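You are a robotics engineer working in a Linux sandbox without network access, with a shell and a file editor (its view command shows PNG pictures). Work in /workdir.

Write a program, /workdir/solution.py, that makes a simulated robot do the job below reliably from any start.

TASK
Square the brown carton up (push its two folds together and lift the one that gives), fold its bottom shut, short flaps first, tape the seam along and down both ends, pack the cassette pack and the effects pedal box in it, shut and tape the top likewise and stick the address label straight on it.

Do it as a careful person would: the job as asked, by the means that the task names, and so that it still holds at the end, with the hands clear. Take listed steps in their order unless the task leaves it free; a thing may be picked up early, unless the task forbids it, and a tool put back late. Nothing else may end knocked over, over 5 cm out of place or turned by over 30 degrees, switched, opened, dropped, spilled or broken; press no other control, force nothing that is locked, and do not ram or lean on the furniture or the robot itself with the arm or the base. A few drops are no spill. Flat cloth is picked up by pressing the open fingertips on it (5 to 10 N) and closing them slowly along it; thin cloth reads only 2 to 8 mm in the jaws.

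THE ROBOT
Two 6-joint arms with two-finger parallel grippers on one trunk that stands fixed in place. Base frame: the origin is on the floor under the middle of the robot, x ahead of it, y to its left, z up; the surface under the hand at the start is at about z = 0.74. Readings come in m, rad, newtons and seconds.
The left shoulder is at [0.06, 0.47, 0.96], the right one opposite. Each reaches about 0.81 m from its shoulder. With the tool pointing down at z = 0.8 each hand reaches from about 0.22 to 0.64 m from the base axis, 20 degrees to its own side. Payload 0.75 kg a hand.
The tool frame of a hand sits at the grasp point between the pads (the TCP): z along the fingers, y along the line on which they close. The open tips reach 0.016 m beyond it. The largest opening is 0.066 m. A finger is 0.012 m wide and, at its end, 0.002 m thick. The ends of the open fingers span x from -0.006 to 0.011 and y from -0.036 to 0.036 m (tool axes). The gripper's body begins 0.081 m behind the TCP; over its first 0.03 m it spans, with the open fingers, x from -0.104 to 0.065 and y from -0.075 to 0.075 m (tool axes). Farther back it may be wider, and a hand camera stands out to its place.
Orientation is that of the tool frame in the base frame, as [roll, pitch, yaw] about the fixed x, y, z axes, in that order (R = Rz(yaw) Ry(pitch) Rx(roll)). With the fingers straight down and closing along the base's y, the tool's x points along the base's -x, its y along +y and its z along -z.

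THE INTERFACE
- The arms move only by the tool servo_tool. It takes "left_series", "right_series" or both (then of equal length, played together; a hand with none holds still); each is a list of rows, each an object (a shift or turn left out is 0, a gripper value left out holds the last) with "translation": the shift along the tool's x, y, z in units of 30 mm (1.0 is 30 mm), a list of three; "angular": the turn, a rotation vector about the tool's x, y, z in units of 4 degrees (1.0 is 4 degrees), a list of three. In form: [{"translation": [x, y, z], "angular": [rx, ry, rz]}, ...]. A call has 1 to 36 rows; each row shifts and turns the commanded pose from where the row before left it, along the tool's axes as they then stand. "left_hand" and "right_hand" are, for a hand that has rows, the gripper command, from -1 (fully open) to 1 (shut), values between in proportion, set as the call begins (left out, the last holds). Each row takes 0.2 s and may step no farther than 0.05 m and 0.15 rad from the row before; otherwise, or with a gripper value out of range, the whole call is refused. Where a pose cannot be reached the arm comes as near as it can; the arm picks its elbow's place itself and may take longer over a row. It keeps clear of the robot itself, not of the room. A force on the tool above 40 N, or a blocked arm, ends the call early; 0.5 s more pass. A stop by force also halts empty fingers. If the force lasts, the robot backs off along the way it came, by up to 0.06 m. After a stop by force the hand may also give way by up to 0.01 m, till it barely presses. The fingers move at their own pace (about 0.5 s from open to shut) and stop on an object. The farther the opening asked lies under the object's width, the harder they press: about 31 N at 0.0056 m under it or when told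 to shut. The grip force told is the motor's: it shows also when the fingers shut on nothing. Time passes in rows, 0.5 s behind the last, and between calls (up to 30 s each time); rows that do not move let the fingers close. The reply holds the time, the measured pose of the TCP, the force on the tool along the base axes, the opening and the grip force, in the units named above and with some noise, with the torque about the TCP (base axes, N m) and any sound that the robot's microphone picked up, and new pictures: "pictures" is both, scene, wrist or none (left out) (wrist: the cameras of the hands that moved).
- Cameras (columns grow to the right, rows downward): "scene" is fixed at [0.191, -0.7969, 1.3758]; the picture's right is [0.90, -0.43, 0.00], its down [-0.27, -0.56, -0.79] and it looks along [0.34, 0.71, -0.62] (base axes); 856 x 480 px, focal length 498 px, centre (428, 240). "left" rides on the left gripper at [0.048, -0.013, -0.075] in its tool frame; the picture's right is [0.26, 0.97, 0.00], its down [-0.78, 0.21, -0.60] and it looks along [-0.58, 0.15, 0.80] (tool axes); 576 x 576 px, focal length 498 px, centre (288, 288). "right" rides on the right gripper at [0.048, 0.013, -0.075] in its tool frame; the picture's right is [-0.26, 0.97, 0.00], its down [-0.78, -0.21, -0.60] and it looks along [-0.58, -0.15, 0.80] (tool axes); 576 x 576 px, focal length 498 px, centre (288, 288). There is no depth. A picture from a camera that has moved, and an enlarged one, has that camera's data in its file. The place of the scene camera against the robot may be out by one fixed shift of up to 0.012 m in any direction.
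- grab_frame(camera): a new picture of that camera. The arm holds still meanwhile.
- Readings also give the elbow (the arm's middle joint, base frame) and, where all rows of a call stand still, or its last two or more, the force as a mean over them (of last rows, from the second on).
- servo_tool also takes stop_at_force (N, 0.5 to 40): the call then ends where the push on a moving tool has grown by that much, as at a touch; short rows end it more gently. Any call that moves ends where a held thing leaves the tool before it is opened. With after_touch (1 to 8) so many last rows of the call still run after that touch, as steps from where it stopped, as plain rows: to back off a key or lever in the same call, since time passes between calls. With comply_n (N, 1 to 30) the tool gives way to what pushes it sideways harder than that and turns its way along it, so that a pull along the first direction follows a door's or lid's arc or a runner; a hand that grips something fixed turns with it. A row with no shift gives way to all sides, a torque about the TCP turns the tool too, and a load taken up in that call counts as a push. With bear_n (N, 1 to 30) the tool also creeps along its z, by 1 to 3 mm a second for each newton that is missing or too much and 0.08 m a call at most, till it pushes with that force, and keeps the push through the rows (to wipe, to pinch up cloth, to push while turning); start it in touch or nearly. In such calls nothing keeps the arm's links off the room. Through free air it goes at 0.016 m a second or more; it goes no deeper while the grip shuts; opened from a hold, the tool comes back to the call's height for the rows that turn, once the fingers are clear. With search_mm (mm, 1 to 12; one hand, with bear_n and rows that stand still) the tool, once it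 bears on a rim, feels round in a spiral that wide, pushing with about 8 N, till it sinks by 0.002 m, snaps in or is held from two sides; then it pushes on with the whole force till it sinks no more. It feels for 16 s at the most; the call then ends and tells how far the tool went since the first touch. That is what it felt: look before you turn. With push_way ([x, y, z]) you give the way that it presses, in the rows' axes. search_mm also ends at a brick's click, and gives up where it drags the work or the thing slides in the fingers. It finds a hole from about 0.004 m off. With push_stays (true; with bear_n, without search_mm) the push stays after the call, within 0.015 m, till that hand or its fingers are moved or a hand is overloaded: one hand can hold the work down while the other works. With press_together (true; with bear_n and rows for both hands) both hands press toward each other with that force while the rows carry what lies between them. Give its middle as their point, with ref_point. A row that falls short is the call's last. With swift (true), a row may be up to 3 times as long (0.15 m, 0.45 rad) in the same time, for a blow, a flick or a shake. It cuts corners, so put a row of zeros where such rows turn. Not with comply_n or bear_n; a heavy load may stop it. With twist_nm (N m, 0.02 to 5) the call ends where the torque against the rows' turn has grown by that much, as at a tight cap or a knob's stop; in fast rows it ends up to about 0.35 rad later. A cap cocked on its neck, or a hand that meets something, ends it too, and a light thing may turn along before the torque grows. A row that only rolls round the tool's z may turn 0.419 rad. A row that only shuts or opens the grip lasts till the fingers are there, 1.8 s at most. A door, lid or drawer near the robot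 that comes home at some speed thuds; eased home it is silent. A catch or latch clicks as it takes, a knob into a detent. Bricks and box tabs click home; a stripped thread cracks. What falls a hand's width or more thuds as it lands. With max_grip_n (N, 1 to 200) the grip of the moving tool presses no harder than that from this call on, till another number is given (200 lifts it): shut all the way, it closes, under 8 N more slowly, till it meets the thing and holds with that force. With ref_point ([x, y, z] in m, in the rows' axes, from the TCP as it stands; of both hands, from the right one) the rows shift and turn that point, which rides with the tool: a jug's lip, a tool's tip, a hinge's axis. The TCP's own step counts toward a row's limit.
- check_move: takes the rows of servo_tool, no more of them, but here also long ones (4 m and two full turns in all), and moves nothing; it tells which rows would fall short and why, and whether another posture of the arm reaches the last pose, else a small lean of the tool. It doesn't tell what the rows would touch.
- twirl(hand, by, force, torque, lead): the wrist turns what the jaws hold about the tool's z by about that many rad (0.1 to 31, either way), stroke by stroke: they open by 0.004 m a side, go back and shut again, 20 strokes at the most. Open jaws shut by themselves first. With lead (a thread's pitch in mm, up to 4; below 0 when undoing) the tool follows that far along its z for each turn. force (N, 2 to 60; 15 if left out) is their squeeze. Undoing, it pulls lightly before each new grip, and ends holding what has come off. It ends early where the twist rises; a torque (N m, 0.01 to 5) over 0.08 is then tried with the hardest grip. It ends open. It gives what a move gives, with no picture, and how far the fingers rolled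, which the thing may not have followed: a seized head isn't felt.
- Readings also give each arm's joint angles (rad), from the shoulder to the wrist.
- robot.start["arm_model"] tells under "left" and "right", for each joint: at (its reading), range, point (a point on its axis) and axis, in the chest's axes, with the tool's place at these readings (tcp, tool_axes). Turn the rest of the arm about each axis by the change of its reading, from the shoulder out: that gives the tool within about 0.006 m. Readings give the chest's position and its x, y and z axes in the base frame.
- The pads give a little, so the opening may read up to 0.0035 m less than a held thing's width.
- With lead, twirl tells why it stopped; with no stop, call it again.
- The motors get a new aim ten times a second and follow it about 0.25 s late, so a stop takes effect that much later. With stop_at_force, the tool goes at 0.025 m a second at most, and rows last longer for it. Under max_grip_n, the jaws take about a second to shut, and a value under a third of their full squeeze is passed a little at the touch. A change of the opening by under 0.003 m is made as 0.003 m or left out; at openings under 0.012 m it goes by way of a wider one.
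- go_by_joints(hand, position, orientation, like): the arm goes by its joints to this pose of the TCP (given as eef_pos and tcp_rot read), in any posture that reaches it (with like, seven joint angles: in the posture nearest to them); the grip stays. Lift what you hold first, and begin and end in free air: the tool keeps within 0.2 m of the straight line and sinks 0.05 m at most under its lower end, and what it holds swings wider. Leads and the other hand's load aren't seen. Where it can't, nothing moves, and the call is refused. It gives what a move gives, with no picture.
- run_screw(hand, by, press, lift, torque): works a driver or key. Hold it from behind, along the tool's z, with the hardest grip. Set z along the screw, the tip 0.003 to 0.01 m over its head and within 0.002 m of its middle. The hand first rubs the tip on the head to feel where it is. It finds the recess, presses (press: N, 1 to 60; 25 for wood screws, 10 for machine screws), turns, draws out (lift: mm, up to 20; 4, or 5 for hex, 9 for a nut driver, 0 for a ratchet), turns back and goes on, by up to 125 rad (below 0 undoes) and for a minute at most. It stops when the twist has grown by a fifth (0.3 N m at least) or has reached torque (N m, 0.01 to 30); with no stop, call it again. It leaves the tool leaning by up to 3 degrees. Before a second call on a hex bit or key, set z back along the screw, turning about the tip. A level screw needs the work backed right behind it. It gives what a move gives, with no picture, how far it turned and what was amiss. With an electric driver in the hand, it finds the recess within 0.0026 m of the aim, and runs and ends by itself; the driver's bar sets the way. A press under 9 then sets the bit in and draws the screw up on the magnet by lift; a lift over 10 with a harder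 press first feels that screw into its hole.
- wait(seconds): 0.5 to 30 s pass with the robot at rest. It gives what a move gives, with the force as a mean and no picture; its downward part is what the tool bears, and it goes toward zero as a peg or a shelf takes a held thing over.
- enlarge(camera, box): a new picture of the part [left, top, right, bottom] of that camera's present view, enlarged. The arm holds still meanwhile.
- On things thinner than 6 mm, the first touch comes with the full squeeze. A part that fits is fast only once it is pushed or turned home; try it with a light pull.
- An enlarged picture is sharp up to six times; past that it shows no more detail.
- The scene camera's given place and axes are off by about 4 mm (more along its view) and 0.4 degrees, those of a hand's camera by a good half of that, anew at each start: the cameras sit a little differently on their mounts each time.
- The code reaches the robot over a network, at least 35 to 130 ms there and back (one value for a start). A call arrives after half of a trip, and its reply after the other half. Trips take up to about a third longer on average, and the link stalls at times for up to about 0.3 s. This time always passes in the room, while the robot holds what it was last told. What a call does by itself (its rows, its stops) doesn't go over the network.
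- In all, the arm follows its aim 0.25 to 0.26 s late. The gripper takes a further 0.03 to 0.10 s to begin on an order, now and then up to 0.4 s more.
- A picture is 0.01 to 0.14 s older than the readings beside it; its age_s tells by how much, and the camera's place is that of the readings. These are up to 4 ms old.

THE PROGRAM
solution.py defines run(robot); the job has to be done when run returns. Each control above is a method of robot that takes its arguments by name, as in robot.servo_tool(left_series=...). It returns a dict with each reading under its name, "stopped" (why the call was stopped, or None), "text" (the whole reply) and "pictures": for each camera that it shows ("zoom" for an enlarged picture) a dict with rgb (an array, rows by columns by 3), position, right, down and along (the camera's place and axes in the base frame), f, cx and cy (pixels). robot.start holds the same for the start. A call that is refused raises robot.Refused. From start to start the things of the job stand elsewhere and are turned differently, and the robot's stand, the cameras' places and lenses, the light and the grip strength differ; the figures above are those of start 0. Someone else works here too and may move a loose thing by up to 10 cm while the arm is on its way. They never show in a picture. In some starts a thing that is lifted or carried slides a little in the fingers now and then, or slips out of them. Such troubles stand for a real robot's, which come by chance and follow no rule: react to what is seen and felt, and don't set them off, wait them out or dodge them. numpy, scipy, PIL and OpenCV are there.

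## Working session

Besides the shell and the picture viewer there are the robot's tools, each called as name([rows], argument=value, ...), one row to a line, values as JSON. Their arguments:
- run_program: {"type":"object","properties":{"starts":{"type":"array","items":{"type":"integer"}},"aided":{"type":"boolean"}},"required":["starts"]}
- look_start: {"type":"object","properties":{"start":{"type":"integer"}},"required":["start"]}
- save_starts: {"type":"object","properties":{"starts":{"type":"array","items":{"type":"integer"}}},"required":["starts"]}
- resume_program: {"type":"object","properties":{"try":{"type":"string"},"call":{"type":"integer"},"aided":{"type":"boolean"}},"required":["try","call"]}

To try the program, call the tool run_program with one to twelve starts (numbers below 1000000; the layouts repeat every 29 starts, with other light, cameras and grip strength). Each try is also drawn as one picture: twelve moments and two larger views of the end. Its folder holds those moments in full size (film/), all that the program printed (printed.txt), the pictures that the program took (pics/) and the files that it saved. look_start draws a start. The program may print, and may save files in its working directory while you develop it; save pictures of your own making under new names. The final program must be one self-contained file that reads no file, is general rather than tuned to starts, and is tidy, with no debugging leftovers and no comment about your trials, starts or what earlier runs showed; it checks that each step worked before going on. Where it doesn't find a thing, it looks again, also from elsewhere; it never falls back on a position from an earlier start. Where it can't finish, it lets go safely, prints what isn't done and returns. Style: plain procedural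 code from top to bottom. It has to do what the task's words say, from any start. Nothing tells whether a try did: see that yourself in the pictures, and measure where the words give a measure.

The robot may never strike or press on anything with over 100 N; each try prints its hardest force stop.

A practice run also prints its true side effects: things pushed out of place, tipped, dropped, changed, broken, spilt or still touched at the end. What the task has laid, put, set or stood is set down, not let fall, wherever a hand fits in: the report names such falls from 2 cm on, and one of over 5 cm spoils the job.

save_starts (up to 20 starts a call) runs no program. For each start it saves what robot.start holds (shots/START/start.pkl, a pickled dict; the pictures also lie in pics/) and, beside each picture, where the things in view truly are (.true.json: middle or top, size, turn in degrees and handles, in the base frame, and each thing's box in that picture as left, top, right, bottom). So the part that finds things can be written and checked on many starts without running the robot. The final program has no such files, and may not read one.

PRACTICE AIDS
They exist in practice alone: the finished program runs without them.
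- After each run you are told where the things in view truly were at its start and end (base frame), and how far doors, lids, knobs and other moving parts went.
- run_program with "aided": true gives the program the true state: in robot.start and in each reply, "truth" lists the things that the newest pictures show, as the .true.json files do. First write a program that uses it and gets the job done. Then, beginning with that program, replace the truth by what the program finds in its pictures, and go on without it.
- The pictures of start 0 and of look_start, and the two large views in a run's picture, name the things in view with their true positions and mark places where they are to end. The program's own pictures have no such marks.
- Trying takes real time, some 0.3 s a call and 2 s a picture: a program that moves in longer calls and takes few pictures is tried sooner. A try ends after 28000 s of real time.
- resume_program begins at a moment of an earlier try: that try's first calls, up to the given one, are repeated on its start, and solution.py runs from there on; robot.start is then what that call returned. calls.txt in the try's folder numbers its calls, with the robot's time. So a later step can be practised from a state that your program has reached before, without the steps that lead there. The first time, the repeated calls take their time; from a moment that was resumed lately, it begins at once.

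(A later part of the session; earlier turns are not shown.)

```bash
cd /workdir; cat f/50_find.py
```

```text
# ---------------------------------------------------------------- the things on the table
# A thing that stands on the table has the pose (x, y, yaw).

CARTON, CASSETTE, PEDAL, LABEL, GUN = 'carton', 'cassette pack', 'effects pedal box', 'label', 'tape gun'
GOODS = {PEDAL: vec(0.105, 0.052, 0.048), CASSETTE: vec(0.112, 0.054, 0.070)}
COLOUR = {PEDAL: 'teal', CASSETTE: 'orange'}
LABEL_LENGTH, LABEL_WIDTH, FEEDER_TOP = 0.114, 0.076, 0.815
LONG, SHORT, FLAP = 0.21, 0.15, 0.075                  # the carton's walls and flaps
ROLL, ROLLER, ROLLER_RADIUS = vec(0.0365, 0.01, 0), vec(0.1415, -0.051, 0), 0.0115
HANDLE = vec(-0.153, -0.03, -0.014), vec(-0.023, -0.004, 0.014)
GUN_HEIGHT = 0.769
GOOD_FIT = 0.12


def axes_of(pose, z=TABLE):
    return at_height(pose, z), about_axis(2, np.radians(pose[2]))


def boxes_of(name, pose):
    """The boxes that the arms keep clear of. The label points to its free end."""
    if name in GOODS:
        corners = [(GOODS[name] * vec(-0.5, -0.5, 0), GOODS[name] * vec(0.5, 0.5, 1))]
    elif name == LABEL:
        corners = [((-0.087, -0.061, 0), (0.035, 0.061, 0.073))]
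    elif name == GUN:
        return gun_boxes(*axes_of(pose, GUN_HEIGHT))
    else:
        corners = [((-LONG / 2, -0.126, 0), (LONG / 2 + SHORT, 0.126, 0.009))]
    return [block(*axes_of(pose), low, high) for low, high in corners]


def gun_boxes(p, R):
    return [block(p, R, *corners) for corners in (HANDLE, ((-0.02, -0.05, -0.028), (0.085, 0.06, 0.028)),
                                                  ((0.085, -0.063, -0.028), (0.153, -0.005, 0.028)))]


def circle(middle, radius, count):
    return middle + radius * vec([heading(a) for a in np.arange(count) * 360 / count])


def gun_model():
    handle = faces_of(block(np.zeros(3), np.eye(3), HANDLE[0] + 0.002, HANDLE[1] - 0.002))
    faces, lines = [handle], [outline(handle), outline(circle(ROLL + UP * 0.025, 0.038, 16))]
    for middle, radius, half, count in ((ROLL, 0.053, 0.024, 24), (ROLLER, ROLLER_RADIUS, 0.026, 8)):
        rim = circle(middle - UP * half, radius, count)
        lines += [outline(rim), outline(rim + 2 * half * UP)]
        caps = rim[(np.arange(count // 2)[:, None] + [0, 1, count // 2, count // 2 + 1]) % count]
        faces += [[face(a, b - a, 2 * half * UP) for a, b in outline(rim)], caps, caps + 2 * half * UP]
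    return np.vstack(faces), np.vstack(lines)


def flat_model():
    """The upper layer of the flat carton: fold A is at -x, and fold C, which gives, at +x."""
    a, slot, c = -LONG / 2, SHORT - LONG / 2, LONG / 2 + SHORT
    lines = [[(a - 0.001, -0.047, 0.008), (a - 0.001, 0.047, 0.008)],
             [(c + 0.001, -0.05, 0.011), (c + 0.001, 0.05, 0.011)]]
    for side, (start, end, hinge, low, high) in product((1, -1), ((a + 0.003, slot - 0.003, 0.047, 0.008, 0.012),
                                                                  (slot + 0.002, c - 0.002, 0.0505, 0.015, 0.011))):
        flap = face(vec(start, side * hinge, low), vec(end - start, 0, high - low), vec(0, side * FLAP, 0))
        lines += list(outline(flap)[1:])
    return face(vec(a, -0.125, 0), vec(c - a, 0, 0), vec(0, 0.25, 0))[None] + UP * TABLE, vec(lines) + UP * TABLE


def model_of(name):
    """The faces and lines of a thing that stands at (0, 0, 0)."""
    if name == GUN:
        return [part + UP * GUN_HEIGHT for part in gun_model()]
    if name == CARTON:
        return flat_model()
    if name == LABEL:
        faces = face(vec(-LABEL_LENGTH / 2, -LABEL_WIDTH / 2, FEEDER_TOP), vec(LABEL_LENGTH, 0, 0),
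                     vec(0, LABEL_WIDTH, 0))[None]
    else:
        faces = faces_of(boxes_of(name, np.zeros(3))[0])
    return faces, outline(faces)


def shape_of(name):
    faces, lines = model_of(name)
    return lambda pose: (placed(faces, pose), placed(lines, pose))


def colour_maps(view):
    red, yellow, bright = np.moveaxis(tints(view.rgb) - S.table_tint[view.camera], -1, 0)
    pixel = view.f / max(norm(view.p - vec(0.5, -0.1, TABLE)), 0.35)
    dips = cv2.morphologyEx(bright.astype('f4'), cv2.MORPH_BLACKHAT, np.ones((2 * int(0.006 * pixel) + 1,) * 2))
    brown = cv2.GaussianBlur(ramp(np.abs(red), 0.25, 0.12) * ramp(np.abs(yellow), 0.3, 0.15), (0, 0), 0.008 * pixel)
    maps = {'orange': ramp(red, 0.2, 0.32) * ramp(red, 0.8, 0.62) * ramp(yellow, -0.25, -0.12),
            'red': ramp(red, 0.4, 0.6) * ramp(yellow, -0.02, -0.15),
            'teal': ramp(red, -0.42, -0.56),
            'white': ramp(bright, 0.15, 0.4) * ramp(yellow, -0.1, -0.2),
            'dark': ramp(bright, -0.15, -0.4) * ramp(yellow, -0.15, -0.28) * ramp(red, 0.1, -0.05),
            'brown': brown,
            'table': ramp(yellow, -0.17, -0.08),
            'slot': 3 * cv2.GaussianBlur(ramp(dips, 0.1, 0.45) * ramp(brown, 0.4, 0.6), (0, 0), 0.004 * pixel)}
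    return {colour: values.astype('f4') for colour, values in maps.items()}


def colour_marks(name):
    """Groups of points on and around a thing: (colour, points, weight of the group)."""
    if name in GOODS:
        colour, (a, b, c) = COLOUR[name], GOODS[name]
        body = grid(np.linspace(-0.46, 0.46, 6) * a, np.linspace(-0.44, 0.44, 4) * b, TABLE + vec(0.1, 0.5, 0.95) * c)
        return [(colour, body, 1.3), (colour, circle(UP * (TABLE + c / 2), 0.09, 12), -0.7)]
    if name == LABEL:
        around = np.vstack([grid(np.linspace(-0.07, 0.01, 5), (-0.048, 0.048), [FEEDER_TOP]),
                            grid([-0.068], np.linspace(-0.04, 0.04, 6), [FEEDER_TOP])])
        sheet = grid(np.linspace(-0.052, 0.052, 7), np.linspace(-0.034, 0.034, 5), [FEEDER_TOP])
        return [('white', sheet, 0.7), ('dark', around, 0.5), ('white', around, -0.5), ('dark', sheet, -0.3)]
    if name == GUN:
        handle = grid(np.linspace(-0.148, -0.028, 10), (-0.024, -0.01), [GUN_HEIGHT + 0.01])
        top = ROLL + UP * (GUN_HEIGHT + 0.025)
        return [('red', handle, 0.8), ('red', np.vstack([circle(top, 0.015, 4), circle(top, 0.032, 10)]), 0.35),
                ('red', circle(top, 0.047, 10), -0.3)]
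    across, slot = np.r_[np.linspace(0.056, 0.12, 6), -np.linspace(0.056, 0.12, 6)], SHORT - LONG / 2
    beside = np.vstack([grid((slot - 0.02, slot + 0.02), across[::2], [TABLE + 0.012]),
                        grid([slot], (-0.15, -0.025, 0, 0.025, 0.15), [TABLE + 0.012])])
    sheet = grid(np.linspace(-0.09, 0.24, 5), (-0.11, 0, 0.11), [TABLE + 0.012])
    return [('slot', grid([slot], across, [TABLE + 0.012]), 0.8), ('slot', beside, -1), ('brown', sheet, 0.3)]


def colours(view):
    if not hasattr(view, 'colours'):
        view.colours = colour_maps(view)
    return view.colours


def resembles(view, name, pose):
    """Whether what the picture shows of a thing at this pose has its colours. None if it shows too little."""
    marks = []
    for colour, points, weight in colour_marks(name):
        seen = visible(view, placed(points, pose), np.zeros((0, 4, 3)), name)
        if seen.mean() >= 0.3:
            marks.append((colours(view)[colour], points[seen], weight))
    total = sum(weight for _, _, weight in marks if weight > 0)
    return bool(match(view, marks, pose) / total > (0.25 if name in GOODS else 0.4)) if total >= 0.5 else None


def spot(view, name, low=(0.2, -0.8, -180), high=(0.8, 0.42, 180)):
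    """Searches a picture for a thing by its colours and then by its edges. None if it is not there."""
    def allowed(poses):
        points = poses * vec(1, 1, 0) + UP * (TABLE + 0.03)
        gaps = [box_distance(points, box) for other in (GUN, 'leaflet') if other != name
                for box in S.things.get(other, [])]
        return (np.min(gaps, 0) > 0.02) & (poses[:, 0] > S.near_edge) & (poses[:, 1] < S.left_edge)

    marks = [(colours(view)[colour], points, weight) for colour, points, weight in colour_marks(name)]
    guesses = [scan(view, marks, low, high, allowed)[0]]
    if name in GOODS:
        guesses = [guesses[0] + vec(0, 0, by) + heading(guesses[0][2] + by) * along
                   for by in (0, -25, 25) for along in (0, -0.025, 0.025, -0.05, 0.05)]
    if name == CARTON:
        guesses.append(vec(*placed(vec([[2 * SHORT - LONG, 0, 0]]), guesses[0])[0, :2], wrap(guesses[0][2] + 180)))
    pose, _, quality = best_fit([view], shape_of(name), guesses, (0.008, 0.008, 6), name)
    return pose if quality > GOOD_FIT and resembles(view, name, pose) else None


def table_edges(view):
    """The x of the table's near edge and the y of its left edge."""
    def edge(places, points_at):
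        shares = []
        for place in places:
            points = np.vstack([points_at(place + step) for step in (-0.02, -0.01, 0.01, 0.02)])
            pixels = project(view, points)
            seen = (inside(view, pixels) & ~behind_arms(view, points)).reshape(4, -1).all(0)
            table = sample(colours(view)['table'], pixels).reshape(4, -1)[:, seen]
            shares.append(vec(-1, -1, 1, 1) @ table.sum(1) / (seen.sum() + 3) / 2)
        return places[np.argmax(np.abs(shares))] if np.abs(shares).max() > 0.25 else None

    near = edge(np.arange(0.14, 0.4, 0.004), lambda x: grid([x], np.arange(-0.6, 0.2, 0.02), [TABLE]))
    left = edge(np.arange(0.2, 0.5, 0.004), lambda y: grid(np.arange(0.36, 0.9, 0.015), [y], [TABLE]))
    return near or 0.3, left or 0.3


def note(name, pose):
    pose = vec(pose)
    if name in GOODS and name in S.pose:
        pose[2] = S.pose[name][2] + wrap(pose[2] - S.pose[name][2], 180)
    S.pose[name], S.things[name] = pose, boxes_of(name, pose)


def is_free(h):
    return not len(S.carried[h]) and not S.force[h].any()


def view_from(h, target, way, far=0.3):
    """Takes the hand's camera to a place that lies this way from the target. None if it cannot get there."""
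    options = [q for _ in range(300)
               for q in postures(h, *looking(h, target + unit(unit(way) + S.rng.normal(0, 0.2, 3)) * far, target,
                                             S.rng.uniform(0, 360))) if slack(h, q) > 0.15]
    for q in sorted(options, key=lambda q: norm(q - S.q[h]))[:80]:
        if clearance(h, q, width=WIDE)[0] > S.gap + 0.01 and route(h, q) is not None:
            travel(h, q)
            grip(h, WIDE)
            return picture(h)
    return None


def table_views(first):
    """Pictures of the table, one after the other: from the scene camera, then from the free hands."""
    yield first
    free = [h for h in HANDS if is_free(h)]
    for h in free:
        park(h)
    yield picture(SCENE)
    for h, x, y in ((RIGHT, 0.48, -0.55), (LEFT, 0.5, 0.15), (RIGHT, 0.48, -0.2), (LEFT, 0.38, 0.05),
                    (LEFT, 0.6, 0.25), (RIGHT, 0.4, -0.68), (RIGHT, 0.6, -0.45)):
        view = view_from(h, vec(x, y, TABLE), UP, 0.42) if h in free else None
        if view:
            yield view
            park(h)


def locate(name, first=None):
    """Searches the whole table for a thing."""
    for view in table_views(first or picture(SCENE)):
        pose = spot(view, name)
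        if pose is not None:
            return note(name, pose)
    raise Trouble(f'the {name} was not found')


def look_again(name, *hands):
    """Brings a thing's pose up to date from close by, and searches for the thing if it has gone."""
    def refit(guess, spread):
        pose, score, quality = fit(views, shape_of(name), guess, spread, name)
        verdicts = [resembles(view, name, pose) for view in views]
        agreed = any(verdicts) or all(verdict is None for verdict in verdicts)
        return score * agreed, quality * agreed, pose

    before, span = S.pose[name], vec(0.13, 0.13, 180)
    views = [picture(h) for h in hands] + [close_up(S.things[name][0][0], 0.25 if name in (CARTON, GUN) else 0.16)]
    found = [refit(before, (0.006, 0.006, 4))]
    if found[0][1] < 2 * GOOD_FIT:
        spotted = [spot(view, name, before - span, before + span) for view in views]
        found += [refit(pose, (0.003, 0.003, 2)) for pose in spotted if pose is not None]
    _, quality, pose = max(found, key=lambda option: option[0])
    if quality > (GOOD_FIT if name == CARTON else 1.5 * GOOD_FIT):
        return note(name, pose)
    for h in hands:
        back_off(h)
    locate(name)


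def back_off(h, by=0.06, along=0.5):
    """Draws the hand back along its fingers and up, if it has room for that."""
    p, R = aim(h)
    for share in (along, 0.5, 0.2, 0):
        way = unit(UP * (1 - share) - R[:, 2] * share)
        plan = follow(h, S.goal[h], line((p, R), (p + way * by, R), 0.012, 6))
        if way[2] > -0.05 and plan is not None and clearance(h, plan[-1], [*S.things, 'arm', 'table'])[0] > 0.004:
            move(h, (p + way * by, R), step=0.012)
            return True
    return False


def survey():
    view = picture(SCENE)
    S.near_edge, S.left_edge = table_edges(view)
    for name in (GUN, CARTON, LABEL, *GOODS):
        locate(name, view)
    del S.things['unseen']
    S.gap = 0.02


# ---------------------------------------------------------------- the opened carton
# Lying on its side, it has the pose (x, y, yaw, opening angle). Standing, it has the pose
# (x, y, yaw, shear, and the angles of its four upper flaps), and its rim is at S.rim.
# It then has the axes d (from end B to end A) and f (from the near wall to the far one).

NEAR, END_A, FAR, END_B = 4, 5, 6, 7
HALF_LONG, HALF_SHORT, END = 0.1067, 0.0767, 0.1085     # to the hinges, and to the outside of an end
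BOARD = 0.0035
BOTTOM_UP, UPRIGHT, FLOOR = 0.913, 0.8395, 0.748


def tube(corners, axis, angles, lower_flaps, taped=False):
    """The faces and lines of the four walls between these corners, and of their flaps."""
    faces = []
    for (a, b), hinge, angle in zip(outline(vec(corners)), (0.0505, 0.047) * 2, angles):
        along = unit(b - a)
        inward = np.cross(axis, along)
        inward = inward * np.sign(inward @ (np.mean(corners, 0) - a))
        a2, width = a + along * 0.004, b - a - along * 0.008
        faces += [face(a - axis * 0.0505, b - a, axis * (0.0505 + hinge)),
                  face(a2 + axis * hinge - (inward * cos(angle) - axis * sin(angle)) * 0.001 * sin(angle), width,
                       FLAP * (axis * cos(angle) + inward * sin(angle)))]
        if lower_flaps:
            faces.append(face(a2 - axis * hinge, width, -axis * FLAP))
    faces = vec(faces)
    walls, above, below = np.split(faces.reshape(4, -1, 4, 3), (1, 2), 1)
    edges = (walls, (1,) if lower_flaps else (0, 1)), (above, (0, 1, 3) if taped else range(4)), (below, (1, 2, 3))
    return faces, np.vstack([outline(part)[k::4] for part, sides in edges for k in sides])


def lying(pose):
    o, R = axes_of(pose, TABLE + 0.001)
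    u, wall = R[:, 0] * (LONG / 2 + 0.002), (R[:, 0] * cos(pose[3]) + UP * sin(pose[3])) * (SHORT + 0.005)
    return tube([o - u, o + u, o + u + wall, o - u + wall], -R[:, 1], [0] * 4, True)


def standing(pose):
    c, d = at_height(pose, S.rim - 0.047), heading(pose[2]) * (HALF_LONG + 0.001)
    f = heading(pose[2] - 90 + pose[3]) * (HALF_SHORT + 0.001)
    return tube([c - d - f, c + d - f, c + d + f, c - d + f], UP, pose[4:], S.rim == BOTTOM_UP, S.rim in S.taped)


def note_carton(pose):
    S.pose[CARTON] = pose = vec(pose)
    o, R = axes_of(pose)
    points = ((lying if len(pose) == 4 else standing)(pose)[0].reshape(-1, 3) - o) @ R
    S.things[CARTON] = [block(o, R, points.min(0) - 0.001, points.max(0) + 0.003)]
    if len(pose) > 4:
        S.c, S.d, S.f = at_height(pose, S.rim), R[:, 0], -R[:, 1]


def on_carton(s, w, z):
    """A place along d, along f and above the rim."""
    return S.c + S.d * s + S.f * w + UP * z


def is_taped():
    return len(S.pose[CARTON]) > 4 and S.rim in S.taped


def look_at_carton(*hands, expect=None):
    """Brings the opened carton's pose up to date. expect gives the angles that should have changed."""
    guess = S.pose[CARTON].copy()
    shape, spread = lying, vec(0.006, 0.006, 3, 0.4)
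    if len(guess) > 4:
        shape, spread = standing, vec(0.006, 0.006, 3, 1, 3, 3, 3, 3)
    if is_taped():
        spread[4:] = 0.001
    for k, angle in (expect or {}).items():
        guess[k], spread[k] = angle, 3
    views = [picture(h) for h in hands] + [close_up(S.things[CARTON][0][0], 0.23)]
    same = [[0]] * (len(guess) - 3)
    near = guess + grid((-0.015, 0.015), (-0.015, 0.015), [0], *same)
    around = guess + grid(np.linspace(-0.1, 0.1, 9), np.linspace(-0.1, 0.1, 9), (-12, 0, 12), *same)
    pose, _, quality = best_fit(views, shape, [guess, *near], spread, CARTON)
    if quality < GOOD_FIT:
        pose, _, quality = best_fit(views, shape, around, spread, CARTON)
    for h in HANDS:
        view = view_from(h, S.things[CARTON][0][0], UP, 0.4) if quality < GOOD_FIT and is_free(h) else None
        if view:
            views.append(view)
            pose, _, quality = best_fit([view], shape, around, spread, CARTON)
    if quality < GOOD_FIT:
        raise Trouble('the carton was not found')
    for k in expect or {}:
        tries = [np.r_[pose[:k], angle, pose[k + 1:]] for angle in np.arange(2, 125, 12)]
        freed = np.where(np.arange(len(pose)) == k, 4, spread / 4)
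        expected, other = fit(views, shape, pose, freed, CARTON), best_fit(views, shape, tries, freed, CARTON)
        pose = other[0] if other[1] > expected[1] + 3.5 else expected[0]
    note_carton(fit(views, shape, pose, spread / 2, CARTON)[0] if expect else pose)
    return S.pose[CARTON]


def carton_views(point, way):
    """Pictures of a place on the carton that faces this way: from the scene camera, then from the free hands."""
    if unit(corrected(S.scene).p - point) @ way > 0.3:
        yield close_up(point, 0.15)
    for h in sorted(HANDS, key=lambda h: norm(point + way - SHOULDER[h])):
        view = view_from(h, point, way + 0.7 * UP, 0.28) if is_free(h) else None
        if view:
            yield view


def sights_of(points, way):
    """The pictures that show most of these points on the carton, each with the points that it shows."""
    best = None, np.zeros(len(points), bool)
    for view in carton_views(points.mean(0), way):
        seen = visible(view, points + way * 0.006, standing(S.pose[CARTON])[0], CARTON)
        if seen.sum() > best[1].sum():
            best = view, seen
        if seen.mean() > 0.7:
            yield view, seen
    if best[1].mean() < 0.4:
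        raise Trouble('no camera can see that part of the carton')
    if best[1].mean() <= 0.7:
        yield best


def patch(s, w, z):
    return vec([on_carton(*point) for point in product(s, w, z)])


def is_packed(name):
    """Whether the colour of one of the goods shows inside the carton."""
    top = FLOOR + GOODS[name][2] - S.rim
    points = patch(np.linspace(-0.09, 0.09, 19), np.linspace(-0.06, 0.06, 13), [top])
    return any(sample(colours(view)[COLOUR[name]], project(view, points[seen])).sum() > 12
               for view, seen in sights_of(points, UP))


def tape_share(points, way):
    """How much of a line of points on the carton is yellower than the card beside it. Sheen may hide some of it."""
    rows, share = vec([points + S.f * w for w in (-0.045, 0, 0.045)]), 0
    for view, seen in sights_of(rows.reshape(-1, 3), way):
        seen, yellow = seen.reshape(3, -1), sample(tints(view.rgb)[..., 1], project(view, rows))
        share = max(share, (yellow[1][seen[1]] > np.median(yellow[::2][seen[::2]]) + 0.15).mean())
        if share > 0.7:
            break
    return share


def tape_shares():
    """How much tape there is along the seam and down each end."""
    along, down = np.linspace(-0.095, 0.095, 12), np.linspace(-0.03, -0.008, 5)
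    shares = [tape_share(patch(along, (-0.008, 0.008), [TOP]), UP)]
    return shares + [tape_share(patch([END * side], (-0.008, 0.008), down), S.d * side) for side in (1, -1)]
```

```bash
cd /workdir; cat f/55_poses.py | sed -n 1,110p; cat f/58_places.py
```

```text
# ---------------------------------------------------------------- poses of the hands at the lying carton

def pinning(pose, inward, z):
    """The left fingertips at the near edge of the lowest flap."""
    o, (u, v, _) = axes_of(pose)[0], axes_of(pose)[1].T
    side = -unit(v + 0.35 * u)
    return poised(o + u * 0.025 + v * (inward - 0.1255) + UP * z, frame(lean(side, 46), np.cross(UP, side)))


def lifting(pose, angle, radius=0.135):
    """The right hand, open round fold C, with its lower fingertip on the wall that swings up."""
    o, (u, v, _) = axes_of(pose)[0], axes_of(pose)[1].T
    tip = o + u * LONG / 2 - v * 0.02 + radius * (u * cos(angle) + UP * sin(angle))
    return poised(tip + UP * 0.001, frame(lean(u, 50), -v), y=-0.034)


def lifting_arc(pose, start, end):
    return [lifting(pose, angle) for angle in np.linspace(start, end, 2 + int(abs(end - start) / 8))]


def sliding(start, end, stir=0.02):
    """Poses of the flat carton on its way to another one. It only turns while it slides, so it is led in circles."""
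    a, b = (at_height(pose, 0) + heading(pose[2]) * SHORT / 2 for pose in (start, end))
    by = wrap(end[2] - start[2])
    loops, poses = int((abs(by) + 10) / 14) if stir else 0, []
    for t in np.linspace(0, 1, 8 + 10 * loops):
        middle = b + (a - b) * (1 - t) ** (2 + loops) + (heading(360 * loops * t) - heading(0)) * stir * min(1, 4 * t)
        yaw = start[2] + by * t
        poses.append(vec(*(middle - heading(yaw) * SHORT / 2)[:2], yaw))
    return vec(poses)


def dragging(pose, roll, z=0.0, force=0.0):
    """The right hand's open fingertips on the middle of the flat carton."""
    middle = at_height(pose, TABLE + 2 * BOARD + z) + heading(pose[2]) * SHORT / 2
    return (*poised(middle, frame(-UP, heading(pose[2] + roll))), -UP * force)


def dragging_way(start, end, roll, stir=0.02):
    return [dragging(start, roll, 0.05), *(dragging(pose, roll, 0, 8) for pose in sliding(start, end, stir))]


def raising(pose, site):
    """The right hand pinches the upper wall of the squared carton and stands it at the site, bottom up."""
    o, (u, v, _) = axes_of(pose)[0], axes_of(pose)[1].T
    half, level = (u * cos(pose[3]) + UP * sin(pose[3])) * HALF_SHORT, frame(v, u)
    middle = o + UP * BOARD / 2 + half
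    poses = [(middle + half - v * back + UP * z, turn(-u, pitch) @ level)
             for back, z, pitch in ((0.16, 0.025, 12), (0.13, 0, 6), (0.09, 0, 0), (0.058, 0, 0))]
    for t in np.r_[np.linspace(0, 1, 11), 1]:
        tilt = 90 * min(1.25 * t, 1)
        Q = turn(UP, wrap(site[2] - pose[2]) * t) @ turn(-u, tilt)
        over = middle + (at_height(site, 0) - middle) * t + heading(-120) * 0.075 * sin(180 * t)
        z = TABLE + 0.1255 * sin(tilt) + 0.0785 * cos(tilt) + 0.02 * (len(poses) < 15) + 0.025 * sin(180 * t)
        poses.append((at_height(over, z) + Q @ (half - v * 0.058), Q @ level))
    return poses


# ---------------------------------------------------------------- poses of the hands at the standing carton

TOP = 0.005                # the outside of the shut long flaps, above the rim
FLAP_SIDE = {NEAR: -1, FAR: 1}
SWING = 78                 # how far the left hand folds a long flap

# Ways of the hands, as rows of arguments for creasing, poking and taping.
CREASE = [(-0.055, 0.09, 35), (-0.02, 0.062, 35), (0.005, 0.062, 35), (0.02, 0.057, 35), (0.042, 0.04, 25),
          (0.048, 0, 22), (0.05, -0.03, 22)]
POKE = [(-0.05, 0.11), (-0.02, 0.062), (0.005, 0.062), (0.025, 0.057), (0.045, 0.038), (0.055, 0.01), (0.055, -0.01)]
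UNPOKE = [(0.05, 0.005), (0.03, 0.02), (-0.005, 0.04), (-0.04, 0.06)]
TAPE_EXIT = [(0.15, 0.03, 55), (0.09, 0.06, 58), (-0.04, 0.1, 70)]


def astride(wall, z, flap_angle=0.0):
    """The right hand astride the near wall or end B or, higher up, astride its flap. It leans to reach high."""
    inward, slant = np.clip(z, 0, FLAP) * sin(flap_angle), 200 * max(z - 0.05, 0)
    if wall == NEAR:
        return poised(on_carton(-0.045, inward - HALF_SHORT, z), frame(-UP, S.d))
    return poised(on_carton(inward - HALF_LONG, 0.012, z), frame(lean(-S.f, slant), -S.f))


def creasing(inward, z, slant, opening=WIDE):
    """The left hand astride end A, with its inner fingertip at this place."""
    return poised(on_carton(HALF_LONG - inward, -0.037, z), frame(lean(S.d, slant), S.f), y=opening / 2)


def pinching(flap, inward, out, angle=None):
    """The left hand on a long flap, from end A."""
    hinge = on_carton(HALF_LONG - inward, FLAP_SIDE[flap] * HALF_SHORT, BOARD)
    upright = poised(hinge + UP * out, frame(lean(S.d, 80), -UP))
    return turned(upright, hinge, -FLAP_SIDE[flap] * S.d, S.pose[CARTON][flap] if angle is None else angle)


def swinging(flap, start, end):
    return [pinching(flap, 0.03, 0.057, angle) for angle in np.linspace(start, end, 2 + int(abs(end - start) / 8))]


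def poking(inward, z):
    """The right hand's shut fingertips over end B."""
    side = unit(-S.d - S.f * np.clip((0.045 - inward) * 7, 0, 0.6))
    return poised(on_carton(inward - HALF_LONG, -0.012, z), frame(lean(side, 50), -UP))


def holding(s, z):
    """The left hand with a fingertip on each long flap."""
    return poised(on_carton(s, 0, TOP + z), frame(lean(S.d, 46), -UP), x=0.008)


def steadying(out, z):
    """The left hand's shut fingertips on the far long flap, beside the tape's way."""
    side = unit(S.d + S.f)
# ---------------------------------------------------------------- choosing places
# A move is (hand, opening, poses).

LOOSE = (CARTON, *GOODS)
TO_TAPING = vec(0, -0.022, 1)      # from the carton's site to where it is taped: a stretched arm cannot hold the gun


def drooping_gun():
    """How the gun sits in the hand when its heavy head has sunk between the fingers."""
    (p, R), (p2, R2) = gun_grip(np.zeros(3)), axes_of(np.zeros(3), GUN_HEIGHT)
    R = turn(R[:, 1], 15) @ R
    return R.T @ (p2 - p), R.T @ R2


def squaring_moves(pose):
    beside = lifting(pose, 0, 0.17)
    return [(LEFT, 0, [pinning(pose, -0.016, 0.035), pinning(pose, -0.016, 0), pinning(pose, 0.01, 0.003)]),
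            (RIGHT, WIDE, [moved(beside, UP * 0.05), beside, *lifting_arc(pose, 0, 145)]),
            (RIGHT, WIDE, raising(vec(*pose[:3], 90), S.site))]


def working_moves(site):
    """What the hands do with the carton when it stands at the site."""
    def suppose(pose, rim):
        S.c, S.d, S.f = at_height(pose, rim), heading(pose[2]), heading(pose[2] - 90)

    moves = [(h, WIDE * (h == LEFT), flip_poses(h, flip_keys(site + TO_TAPING, site))) for h in HANDS]
    for rim in (BOTTOM_UP, UPRIGHT):
        suppose(site, rim)
        moves += [(RIGHT, 0.033, [astride(wall, z) for z in (0.11, 0.05, -0.007)]) for wall in (NEAR, END_B)]
        moves += [(RIGHT, WIDE, loading_way(name)) for name in GOODS if rim == UPRIGHT]
        moves += [(LEFT, WIDE, [creasing(*key) for key in CREASE])]
        suppose(site + TO_TAPING, rim)
        moves += [(LEFT, 0.04, [pinching(flap, -0.05, 0.075, 0), *swinging(flap, 0, SWING)]) for flap in FLAP_SIDE]
        moves += [(RIGHT, 0, [poking(*key) for key in POKE]), (LEFT, WIDE, [holding(0.1, 0.09), holding(0.06, 0)]),
                  (LEFT, 0, [steadying(0.05, 0.04), steadying(0, 0)]), (RIGHT, 0.03, tape_way())]
    moves += [(LEFT, 0.01, [laying(*key, 0) for key in LAY]), (RIGHT, 0.04, [dabbing(-0.05, 0.04), dabbing(0.05, 0)])]
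    if len(S.pose[CARTON]) > 4:
        note_carton(S.pose[CARTON])
    return moves


def best_plan(h, opening, poses, skip):
    """The best postures for a move, and their worth: it is below 0 where the move leaves no margin."""
    def plan_worth(plan):
        return min(ease(h, plan) - 0.1, 10 * (clearance(h, plan, (*skip, 'arm', 'table'), opening).min() - 0.008),
                   5 * (0.598 - norm(links(h, plan)[3] - SHOULDER[h]).max()))
    return max(((plan, plan_worth(plan)) for plan in plans(h, poses)), key=lambda found: found[1], default=(None, -1))


def worth(moves, skip=LOOSE):
    return min(best_plan(h, opening, poses, skip)[1] for h, opening, poses in moves)


def swept(moves):
    """The balls near the table that the arms fill in these moves."""
    balls = []
    for h, opening, poses in moves:
        plan = best_plan(h, opening, poses, LOOSE)[0]
        if plan is not None:
            centres, radii = arm_balls(h, plan, opening)
            balls += list(np.column_stack([centres.reshape(-1, 3), np.tile(radii, len(plan))]))
    return vec([ball for ball in balls if ball[2] - ball[3] < TABLE + 0.1]).reshape(-1, 4)


def lying_balls(pose, angles):
    """Points all over the lying carton, as it is opened to these angles."""
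    faces = np.vstack([lying(vec(*pose[:3], angle))[0] for angle in angles])
    shares = grid(*[np.linspace(0, 1, 6)] * 2)
    points = faces[:, :1] + shares @ (faces[:, [1, 3]] - faces[:, :1])
    return np.pad(points.reshape(-1, 3), ((0, 0), (0, 1)))


def sliding_balls(start, end):
    """Points all over the flat carton, as it is slid from one pose to another."""
    sheet = grid(np.linspace(-LONG / 2, LONG / 2 + SHORT, 13), np.linspace(-0.126, 0.126, 9), [TABLE + 0.008])
    return np.pad(placed(sheet, sliding(start, end)[2:]).reshape(-1, 3), ((0, 0), (0, 1)))


def gap_to(balls, boxes):
    return min((box_distance(balls[:, :3], box) - balls[:, 3]).min() for box in boxes)


def fixed_boxes():
    return [box for name, boxes in S.things.items() if name not in LOOSE for box in boxes]


def edge_gap(points):
    """How far the points stay within the table's edges."""
    return min(points[:, 0].min() - S.near_edge, S.left_edge - points[:, 1].max())


def site_balls(site):
    return np.vstack([balls_in(block(*axes_of(pose), (-END, -0.1, 0), (END, 0.1, 0.1)), 0.02)
                      for pose in (site[:3], site[:3] + TO_TAPING)])


def work_zone(moves=()):
    """The balls near the table that the standing carton and the arms fill in their work, and in these moves."""
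    return np.vstack([swept([*moves, *working_moves(S.site), gun_taking(best_gun_grip())]), site_balls(S.site)])


def choose_site():
    """The place at which both hands work best on the standing carton."""
    def site_worth(site):
        corners = placed(grid((-END, END), (-HALF_SHORT, HALF_SHORT), [0]), site)
        return min(worth(working_moves(site)), 10 * (edge_gap(corners) + 0.015),
                   10 * (gap_to(site_balls(site), fixed_boxes()) - 0.01))

    S.gun = drooping_gun()
    S.site = max(grid((0.44, 0.445, 0.45), (-0.15, -0.158, -0.165), [130]), key=site_worth)


def squaring_room(pose):
    """The room for the left fingertips on the table, and for the walls as they are folded over."""
    return min(edge_gap(placed(vec([[0.025, -0.142, 0]]), pose)) - 0.003,
               gap_to(lying_balls(pose, (0, 100, 120, 138)), fixed_boxes()))


def best_pose(value, low, high, count):
    """Searches a range for the pose of the highest value. value(pose, best) may cut a hopeless case short."""
    best = (-np.inf, None)
    for k in range(count):
        near = 2 * k > count and best[1] is not None
        pose = best[1] + S.rng.normal(0, 1.5 - k / count, 3) * vec(0.01, 0.01, 4) if near else S.rng.uniform(low, high)
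        best = max(best, (value(pose, best[0]), pose), key=lambda found: found[0])
    return best


def dragging_roll(start, end):
    """The best roll of the right hand for sliding the flat carton, after its worth."""
    return max((worth([(RIGHT, WIDE, dragging_way(start, end, roll, 0))]), roll) for roll in (0, 90, 180, 270))


def squaring_place():
    """The pose at which to open the flat carton: its present one if that will do."""
    def margin(pose):
        return min(squaring_room(pose), worth(squaring_moves(pose)) / 10 + 0.004, 0.02)

    def value(pose, best):
        cost = norm(pose[:2] - start[:2]) / 50 + abs(wrap(pose[2] - start[2])) / 25000
        if min(squaring_room(pose), 0.02) - cost < best or not postures(LEFT, *pinning(pose, 0.01, 0)):
            return -np.inf
        found = gap_to(sliding_balls(start, pose), fixed_boxes()) + 0.005
        found = min(found, margin(pose)) if found - cost > best else found
        return (min(found, dragging_roll(start, pose)[0] / 10 + 0.015) if found - cost > best else found) - cost

    start = S.pose[CARTON]
    if margin(start) > 0.009:
        return start
    found, pose = best_pose(value, (0.41, -0.22, -128), (0.52, -0.05, -90), 500)
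    return pose if found > margin(start) + 0.002 else start


def grips_on(name, pose, hands=HANDS):
    """The ways to take hold of one of the goods, best first: (worth, hand, turn, slant, cant)."""
    leans, found = [*product((0, 14, 28, 42, 55), [0]), *product((0, 28, 52), (5, -5, 9, -9, 14, -14))], []
    for (slant, cant), h, by in product(leans, hands, (0, 180)):
        poses = [carrying(name, pose, z, by, slant, cant) for z in (0, 0.07)]
        if all(postures(h, *each) for each in poses):
            value = min(worth([(h, WIDE, poses)], [name]), 0.12) - slant / 1000 - abs(cant) / 250 - cant ** 2 / 1500
            found.append((value, h, by, slant, cant))
    return sorted((each for each in found if each[0] > -0.2), reverse=True)


def carrying_way(name, end, grips):
    """The best way to move one of the goods: (worth, hand, the hand's pose at the thing, its poses on the way)."""
    best, start = (-1,), S.pose[name]
    for (value, h, by, slant, cant), by_then in product(grips, (0, 180)):
        pose_at = partial(carrying, name, by=by, slant=slant, cant=cant)
        poses = [pose_at(start, 0), pose_at(start, 0.07),
                 *(carrying(name, end, z + shallower(cant), by_then, slant) for z in (0.07, 0))]
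        cost = abs(wrap(end[2] + by_then - start[2] - by)) / 5000 + (grips[0][0] - value) / 2 + max(-value, 0) / 2
        if 0.12 - cost > best[0] and all(postures(h, *pose) for pose in poses[2:]):
            value = min(0.12, worth([(h, WIDE, poses[2:])], [name]), worth([(h, WIDE, poses)], S.things) + 0.06)
            if value > -0.04 and value - cost > best[0]:
                best = value - cost, h, pose_at, poses
    return best


def room_at(name, pose, zone):
    """How far one of the goods would stay from the zone (balls), the other things and the table's edges."""
    box = boxes_of(name, pose)[0]
    corners = faces_of(box).reshape(-1, 3)
    others = [other for key, boxes in S.things.items() if key != name for other in boxes]
    return min(gap_to(zone, [box]) if len(zone) else 1, gap_to(balls_in(box, 0.012), others) - 0.01,
               edge_gap(corners) + 0.01)


def loading_worth(name, pose):
    poses = [loading_grip(name, pose), loading_grip(name, pose, LOAD_LIFT)]
    value = worth([(RIGHT, WIDE, poses)], [name])
    return min(value, worth([(RIGHT, WIDE, poses + loading_way(name))])) if value > -1 else value


def handing_worth(name, pose):
    return max((value for value, *_ in grips_on(name, pose, [RIGHT])), default=-1)


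def new_place(name, zone, use=None):
    """The margin that is left at the best place outside the zone for one of the goods, and that place.

    use(name, pose) gives the worth of a place for what the right hand is to do next.
    """
    def value(pose, best):
        cost = 0.02 * norm(pose[:2] - S.pose[name][:2])
        margin = 0.02 if use else 0.03
        for limit in (lambda: room_at(name, pose, zone),
                      lambda: use(name, pose) / 10 + 0.008 if use else 1,
                      lambda: carrying_way(name, pose, grips)[0] / 8 + 0.018):
            if margin - cost > best:
                margin = min(margin, limit())
        return margin - cost

    grips = grips_on(name, S.pose[name])
    if not grips:
        raise Trouble(f'the {name} is out of reach')
    low = -0.75 if any(h == RIGHT for _, h, *_ in grips) else -0.05
    return best_pose(value, (S.near_edge, low, -90), (0.62, 0.2 if use else S.left_edge, 90), 1200)


def gun_taking(pose_at):
    return RIGHT, 0.05, [pose_at(S.pose[GUN], z) for z in (0.12, 0.03, 0)]


def best_gun_grip():
    """The variant of gun_grip that keeps the wrist farthest from its limits."""
    variants = [partial(gun_grip, back=back, cant=cant) for cant in (0, 3, -3, 6, -6) for back in (0, 0.8)]
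    return max(variants, key=lambda pose_at: min(worth([gun_taking(pose_at)], [GUN, *GOODS]), 0.12))


def gun_return():
    """The right hand's pose for laying the gun down, and the gun's. It is turned a little if the wrist needs that."""
    def return_worth(option):
        return min(worth([(RIGHT, 0.05, [moved(option[0], UP * 0.11), option[0]])], []), 0.1)

    poses = [S.pose[GUN] + vec(0, 0, by) for by in (0, 6, -6, 12, -12, 18)]
    return max(((with_gun(*axes_of(pose, GUN_HEIGHT))[:2], pose) for pose in poses), key=return_worth)


def label_way(pose, skew):
    return [*peeling(pose, skew), *(laying(*key, skew) for key in LAY)]


def label_skew():
    """The angle at which the left hand best takes the label and lays it on."""
    def skew_worth(skew):
        way = label_way(S.pose[LABEL], skew)
        peel, lay = worth([(LEFT, 0.03, way[:-len(LAY)])], [LABEL]), worth([(LEFT, 0, way[-len(LAY):])])
        return min(peel, lay, 0.12) + 0.15 * bool(plans(LEFT, way)) - abs(skew) / 1000
    return max(np.arange(-45, 46, 7.5), key=skew_worth)
```

```bash
cd /workdir; cat f/68_pack.py; ls runs/128_start100; cat runs/128_start100/printed.txt
```

```text
# ---------------------------------------------------------------- turning over and packing

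def turn_over():
    """Both hands clamp the carton by its ends and roll it onto its taped bottom."""
    make_room(work_zone())
    pose = look_at_carton()
    keys = flip_keys(pose, S.site)
    for h, above in ((RIGHT, UP * 0.08 - S.f * 0.05), (LEFT, UP * 0.1)):
        poses = [each[:2] for each in flip_poses(h, keys)]
        approach(h, moved(poses[0], above), *poses, grip_to=WIDE * (h == LEFT))
        move(h, poses[0], step=0.015)
    if has_moved(pose, look_at_carton()):
        raise Trouble('the carton is not where it was')
    keys = flip_keys(S.pose[CARTON], S.site)[1:]
    for h in HANDS:
        move(h, flip_poses(h, keys)[0], step=0.01)
        settle(h)
    steps = [4, 4, 6, 6] + [4] * 9 + [16, 4, 4]
    rows = [row for a, b, count in zip(keys, keys[1:], steps) for row in between([a, b], count)]
    play({h: flip_poses(h, rows[:-8]) for h in HANDS})
    play({h: flip_poses(h, rows[-8:]) for h in HANDS})
    S.rim = UPRIGHT
    note_carton(vec(*S.site, 0, 0, 0, 0, 0))
    move(LEFT, moved(aim(LEFT), S.d * 0.005 + UP * 0.05), moved(aim(LEFT), S.d * 0.04 + UP * 0.17))
    shift(RIGHT, -S.f * 0.08 - S.d * 0.02 + UP * 0.2)
    for h in HANDS:
        park(h)
    look_at_carton()


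def bring_near(name):
    """Moves one of the goods, from hand to hand if need be, to where the right hand can load it from."""
    zone = site_balls(S.pose[CARTON])
    for need in (0.02, -0.03, -0.05, -0.06):
        if loading_worth(name, S.pose[name]) > need:
            return
        margin, place = new_place(name, zone, loading_worth)
        if margin < 0.003:
            margin, place = max((margin, place), new_place(name, zone, handing_worth), key=lambda found: found[0])
        if margin < -0.008:
            break
        carry(name, place)
    raise Trouble(f'the {name} cannot be brought near the carton')


def pack(name):
    """The right hand sets one of the goods on the carton's floor."""
    look_again(name)
    slide_to(S.site)
    bring_near(name)
    pick(RIGHT, name, partial(loading_grip, name), WIDE, GOODS[name][1] - 0.0015,
         [loading_grip(name, S.pose[name], LOAD_LIFT), *loading_way(name)])
    move(RIGHT, loading_grip(name, S.pose[name], 0.03), loading_grip(name, S.pose[name], LOAD_LIFT))
    look_at_carton()
    way = loading_way(name)
    move(RIGHT, way[0])
    settle(RIGHT)
    move(RIGHT, way[1], step=0.008)
    lower(RIGHT, way[2:])
    if where(RIGHT)[0][2] > way[-1][0][2] + 0.022:
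        move(RIGHT, *way[1::-1], step=0.008)
        raise Trouble(f'the {name} did not go down to the floor')
    del S.held[RIGHT]
    take_up(RIGHT)
    move(RIGHT, aim(RIGHT), aim(RIGHT), grip_to=WIDE)
    move(RIGHT, moved(way[-1], UP * 0.04), moved(way[-1], UP * 0.19 + S.f * 0.005), step=0.012)
    park(RIGHT)
    look_at_carton()
    if not is_packed(name):
        locate(name)
        raise Trouble(f'the {name} is not in the carton')


# ---------------------------------------------------------------- the label

def take_label():
    """The left hand peels the label off its feeder."""
    look_again(LABEL)
    S.skew = label_skew()
    way = label_way if plans(LEFT, label_way(S.pose[LABEL], S.skew)) else peeling
    reach_for(LEFT, LABEL, lambda pose: way(pose, S.skew), 0.03)
    _, before, on, *peel, lifted = peeling(S.pose[LABEL], S.skew)
    move(LEFT, before, step=0.01)
    settle(LEFT)
    move(LEFT, on, step=0.005)
    grip(LEFT, 0)
    move(LEFT, *peel, step=0.005)
    move(LEFT, lifted)
    if is_on_feeder():
        raise Trouble('the label is still on its feeder')
    look_at_carton()
    bring(LEFT, *(laying(*key, S.skew) for key in LAY))


def is_on_feeder():
    """Whether the scene camera shows the label on its feeder."""
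    view = close_up(S.things[LABEL][0][0], 0.16)
    sheet = placed(grid(np.linspace(-0.05, 0.01, 7), np.linspace(-0.03, 0.03, 7), [FEEDER_TOP]), S.pose[LABEL])
    held = behind_balls(view.p, sheet, (where(LEFT)[0] - heading(S.pose[LABEL][2]) * 0.06)[None], 0.07)
    seen = sheet[visible(view, sheet, np.zeros((0, 4, 3)), LABEL) & ~held]
    return len(seen) > 10 and sample(colours(view)['white'], project(view, seen)).mean() > 0.5


def stick_label():
    """The left hand lays the label on, and the right one presses it down."""
    settle(LEFT)
    move(LEFT, *(laying(*key, S.skew) for key in LAY[1:]), step=0.005)
    approach(RIGHT, dabbing(-0.05, 0.06), dabbing(-0.045, 0), dabbing(0.05, 0), grip_to=0.04)
    dab(-0.045, False)
    move(LEFT, laying(0.043, 0.016, S.skew), grip_to=0.012)
    move(LEFT, laying(0.05, 0.018, S.skew), laying(0.11, 0.018, S.skew), step=0.004)
    move(LEFT, laying(0.17, 0.08, S.skew), step=0.012)
    park(LEFT)
    for s in (-0.02, 0.005, 0.028, 0.05):
        dab(s)
    move(RIGHT, dabbing(0.05, 0.08))
    park(RIGHT)


def dab(s, lift=True):
    if S.force[RIGHT].any():
        shift(RIGHT, UP * 0.012, step=0.006)
    move(RIGHT, dabbing(s, 0.012), step=0.012)
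    move(RIGHT, dabbing(s, 0), (*dabbing(s, 0), -UP * 8), step=0.005)
    if lift:
        move(RIGHT, dabbing(s, 0), dabbing(s, 0.012), step=0.006)


def label_on_carton():
    """The label's place along and across the carton's top, and its angle to the seam."""
    def shape(pose):
        return [part + UP * (S.rim + TOP - FEEDER_TOP) for part in shape_of(LABEL)(pose)]

    pose = look_at_carton()
    guesses = [vec(*on_carton(s, LABEL_SIDE, 0)[:2], pose[2] + by) for s in (-0.015, 0, 0.015) for by in (-10, 0, 10)]
    for view, _ in sights_of(patch(np.linspace(-0.06, 0.06, 7), np.linspace(-0.07, 0, 5), [TOP]), UP):
        label, _, quality = best_fit([view], shape, guesses, (0.008, 0.008, 5), CARTON)
        sheet = placed(grid(np.linspace(-0.05, 0.05, 7), (-0.033, 0.033), [S.rim + TOP]), label)
        if quality > GOOD_FIT and sample(colours(view)['white'], project(view, sheet)).mean() > 0.3:
            middle = at_height(label, S.rim) - S.c
            return middle @ S.d, middle @ S.f, label[2] - pose[2]
    raise Trouble('the label is not on the carton')


calls.txt
film
film.png
pics
printed.txt
solution.py
Trying again, since something slipped out of the left hand.
Trying again, since the cassette pack is not where it was.
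Trying again, since the cassette pack is not where it was.
Trying again, since the cassette pack is not where it was.
Trying again, since a finger came down on the cassette pack.
Stopped, since a finger came down on the cassette pack. Not done: squaring the carton up, shutting and taping the bottom, packing the goods, shutting and taping the top, sticking the label on.
```

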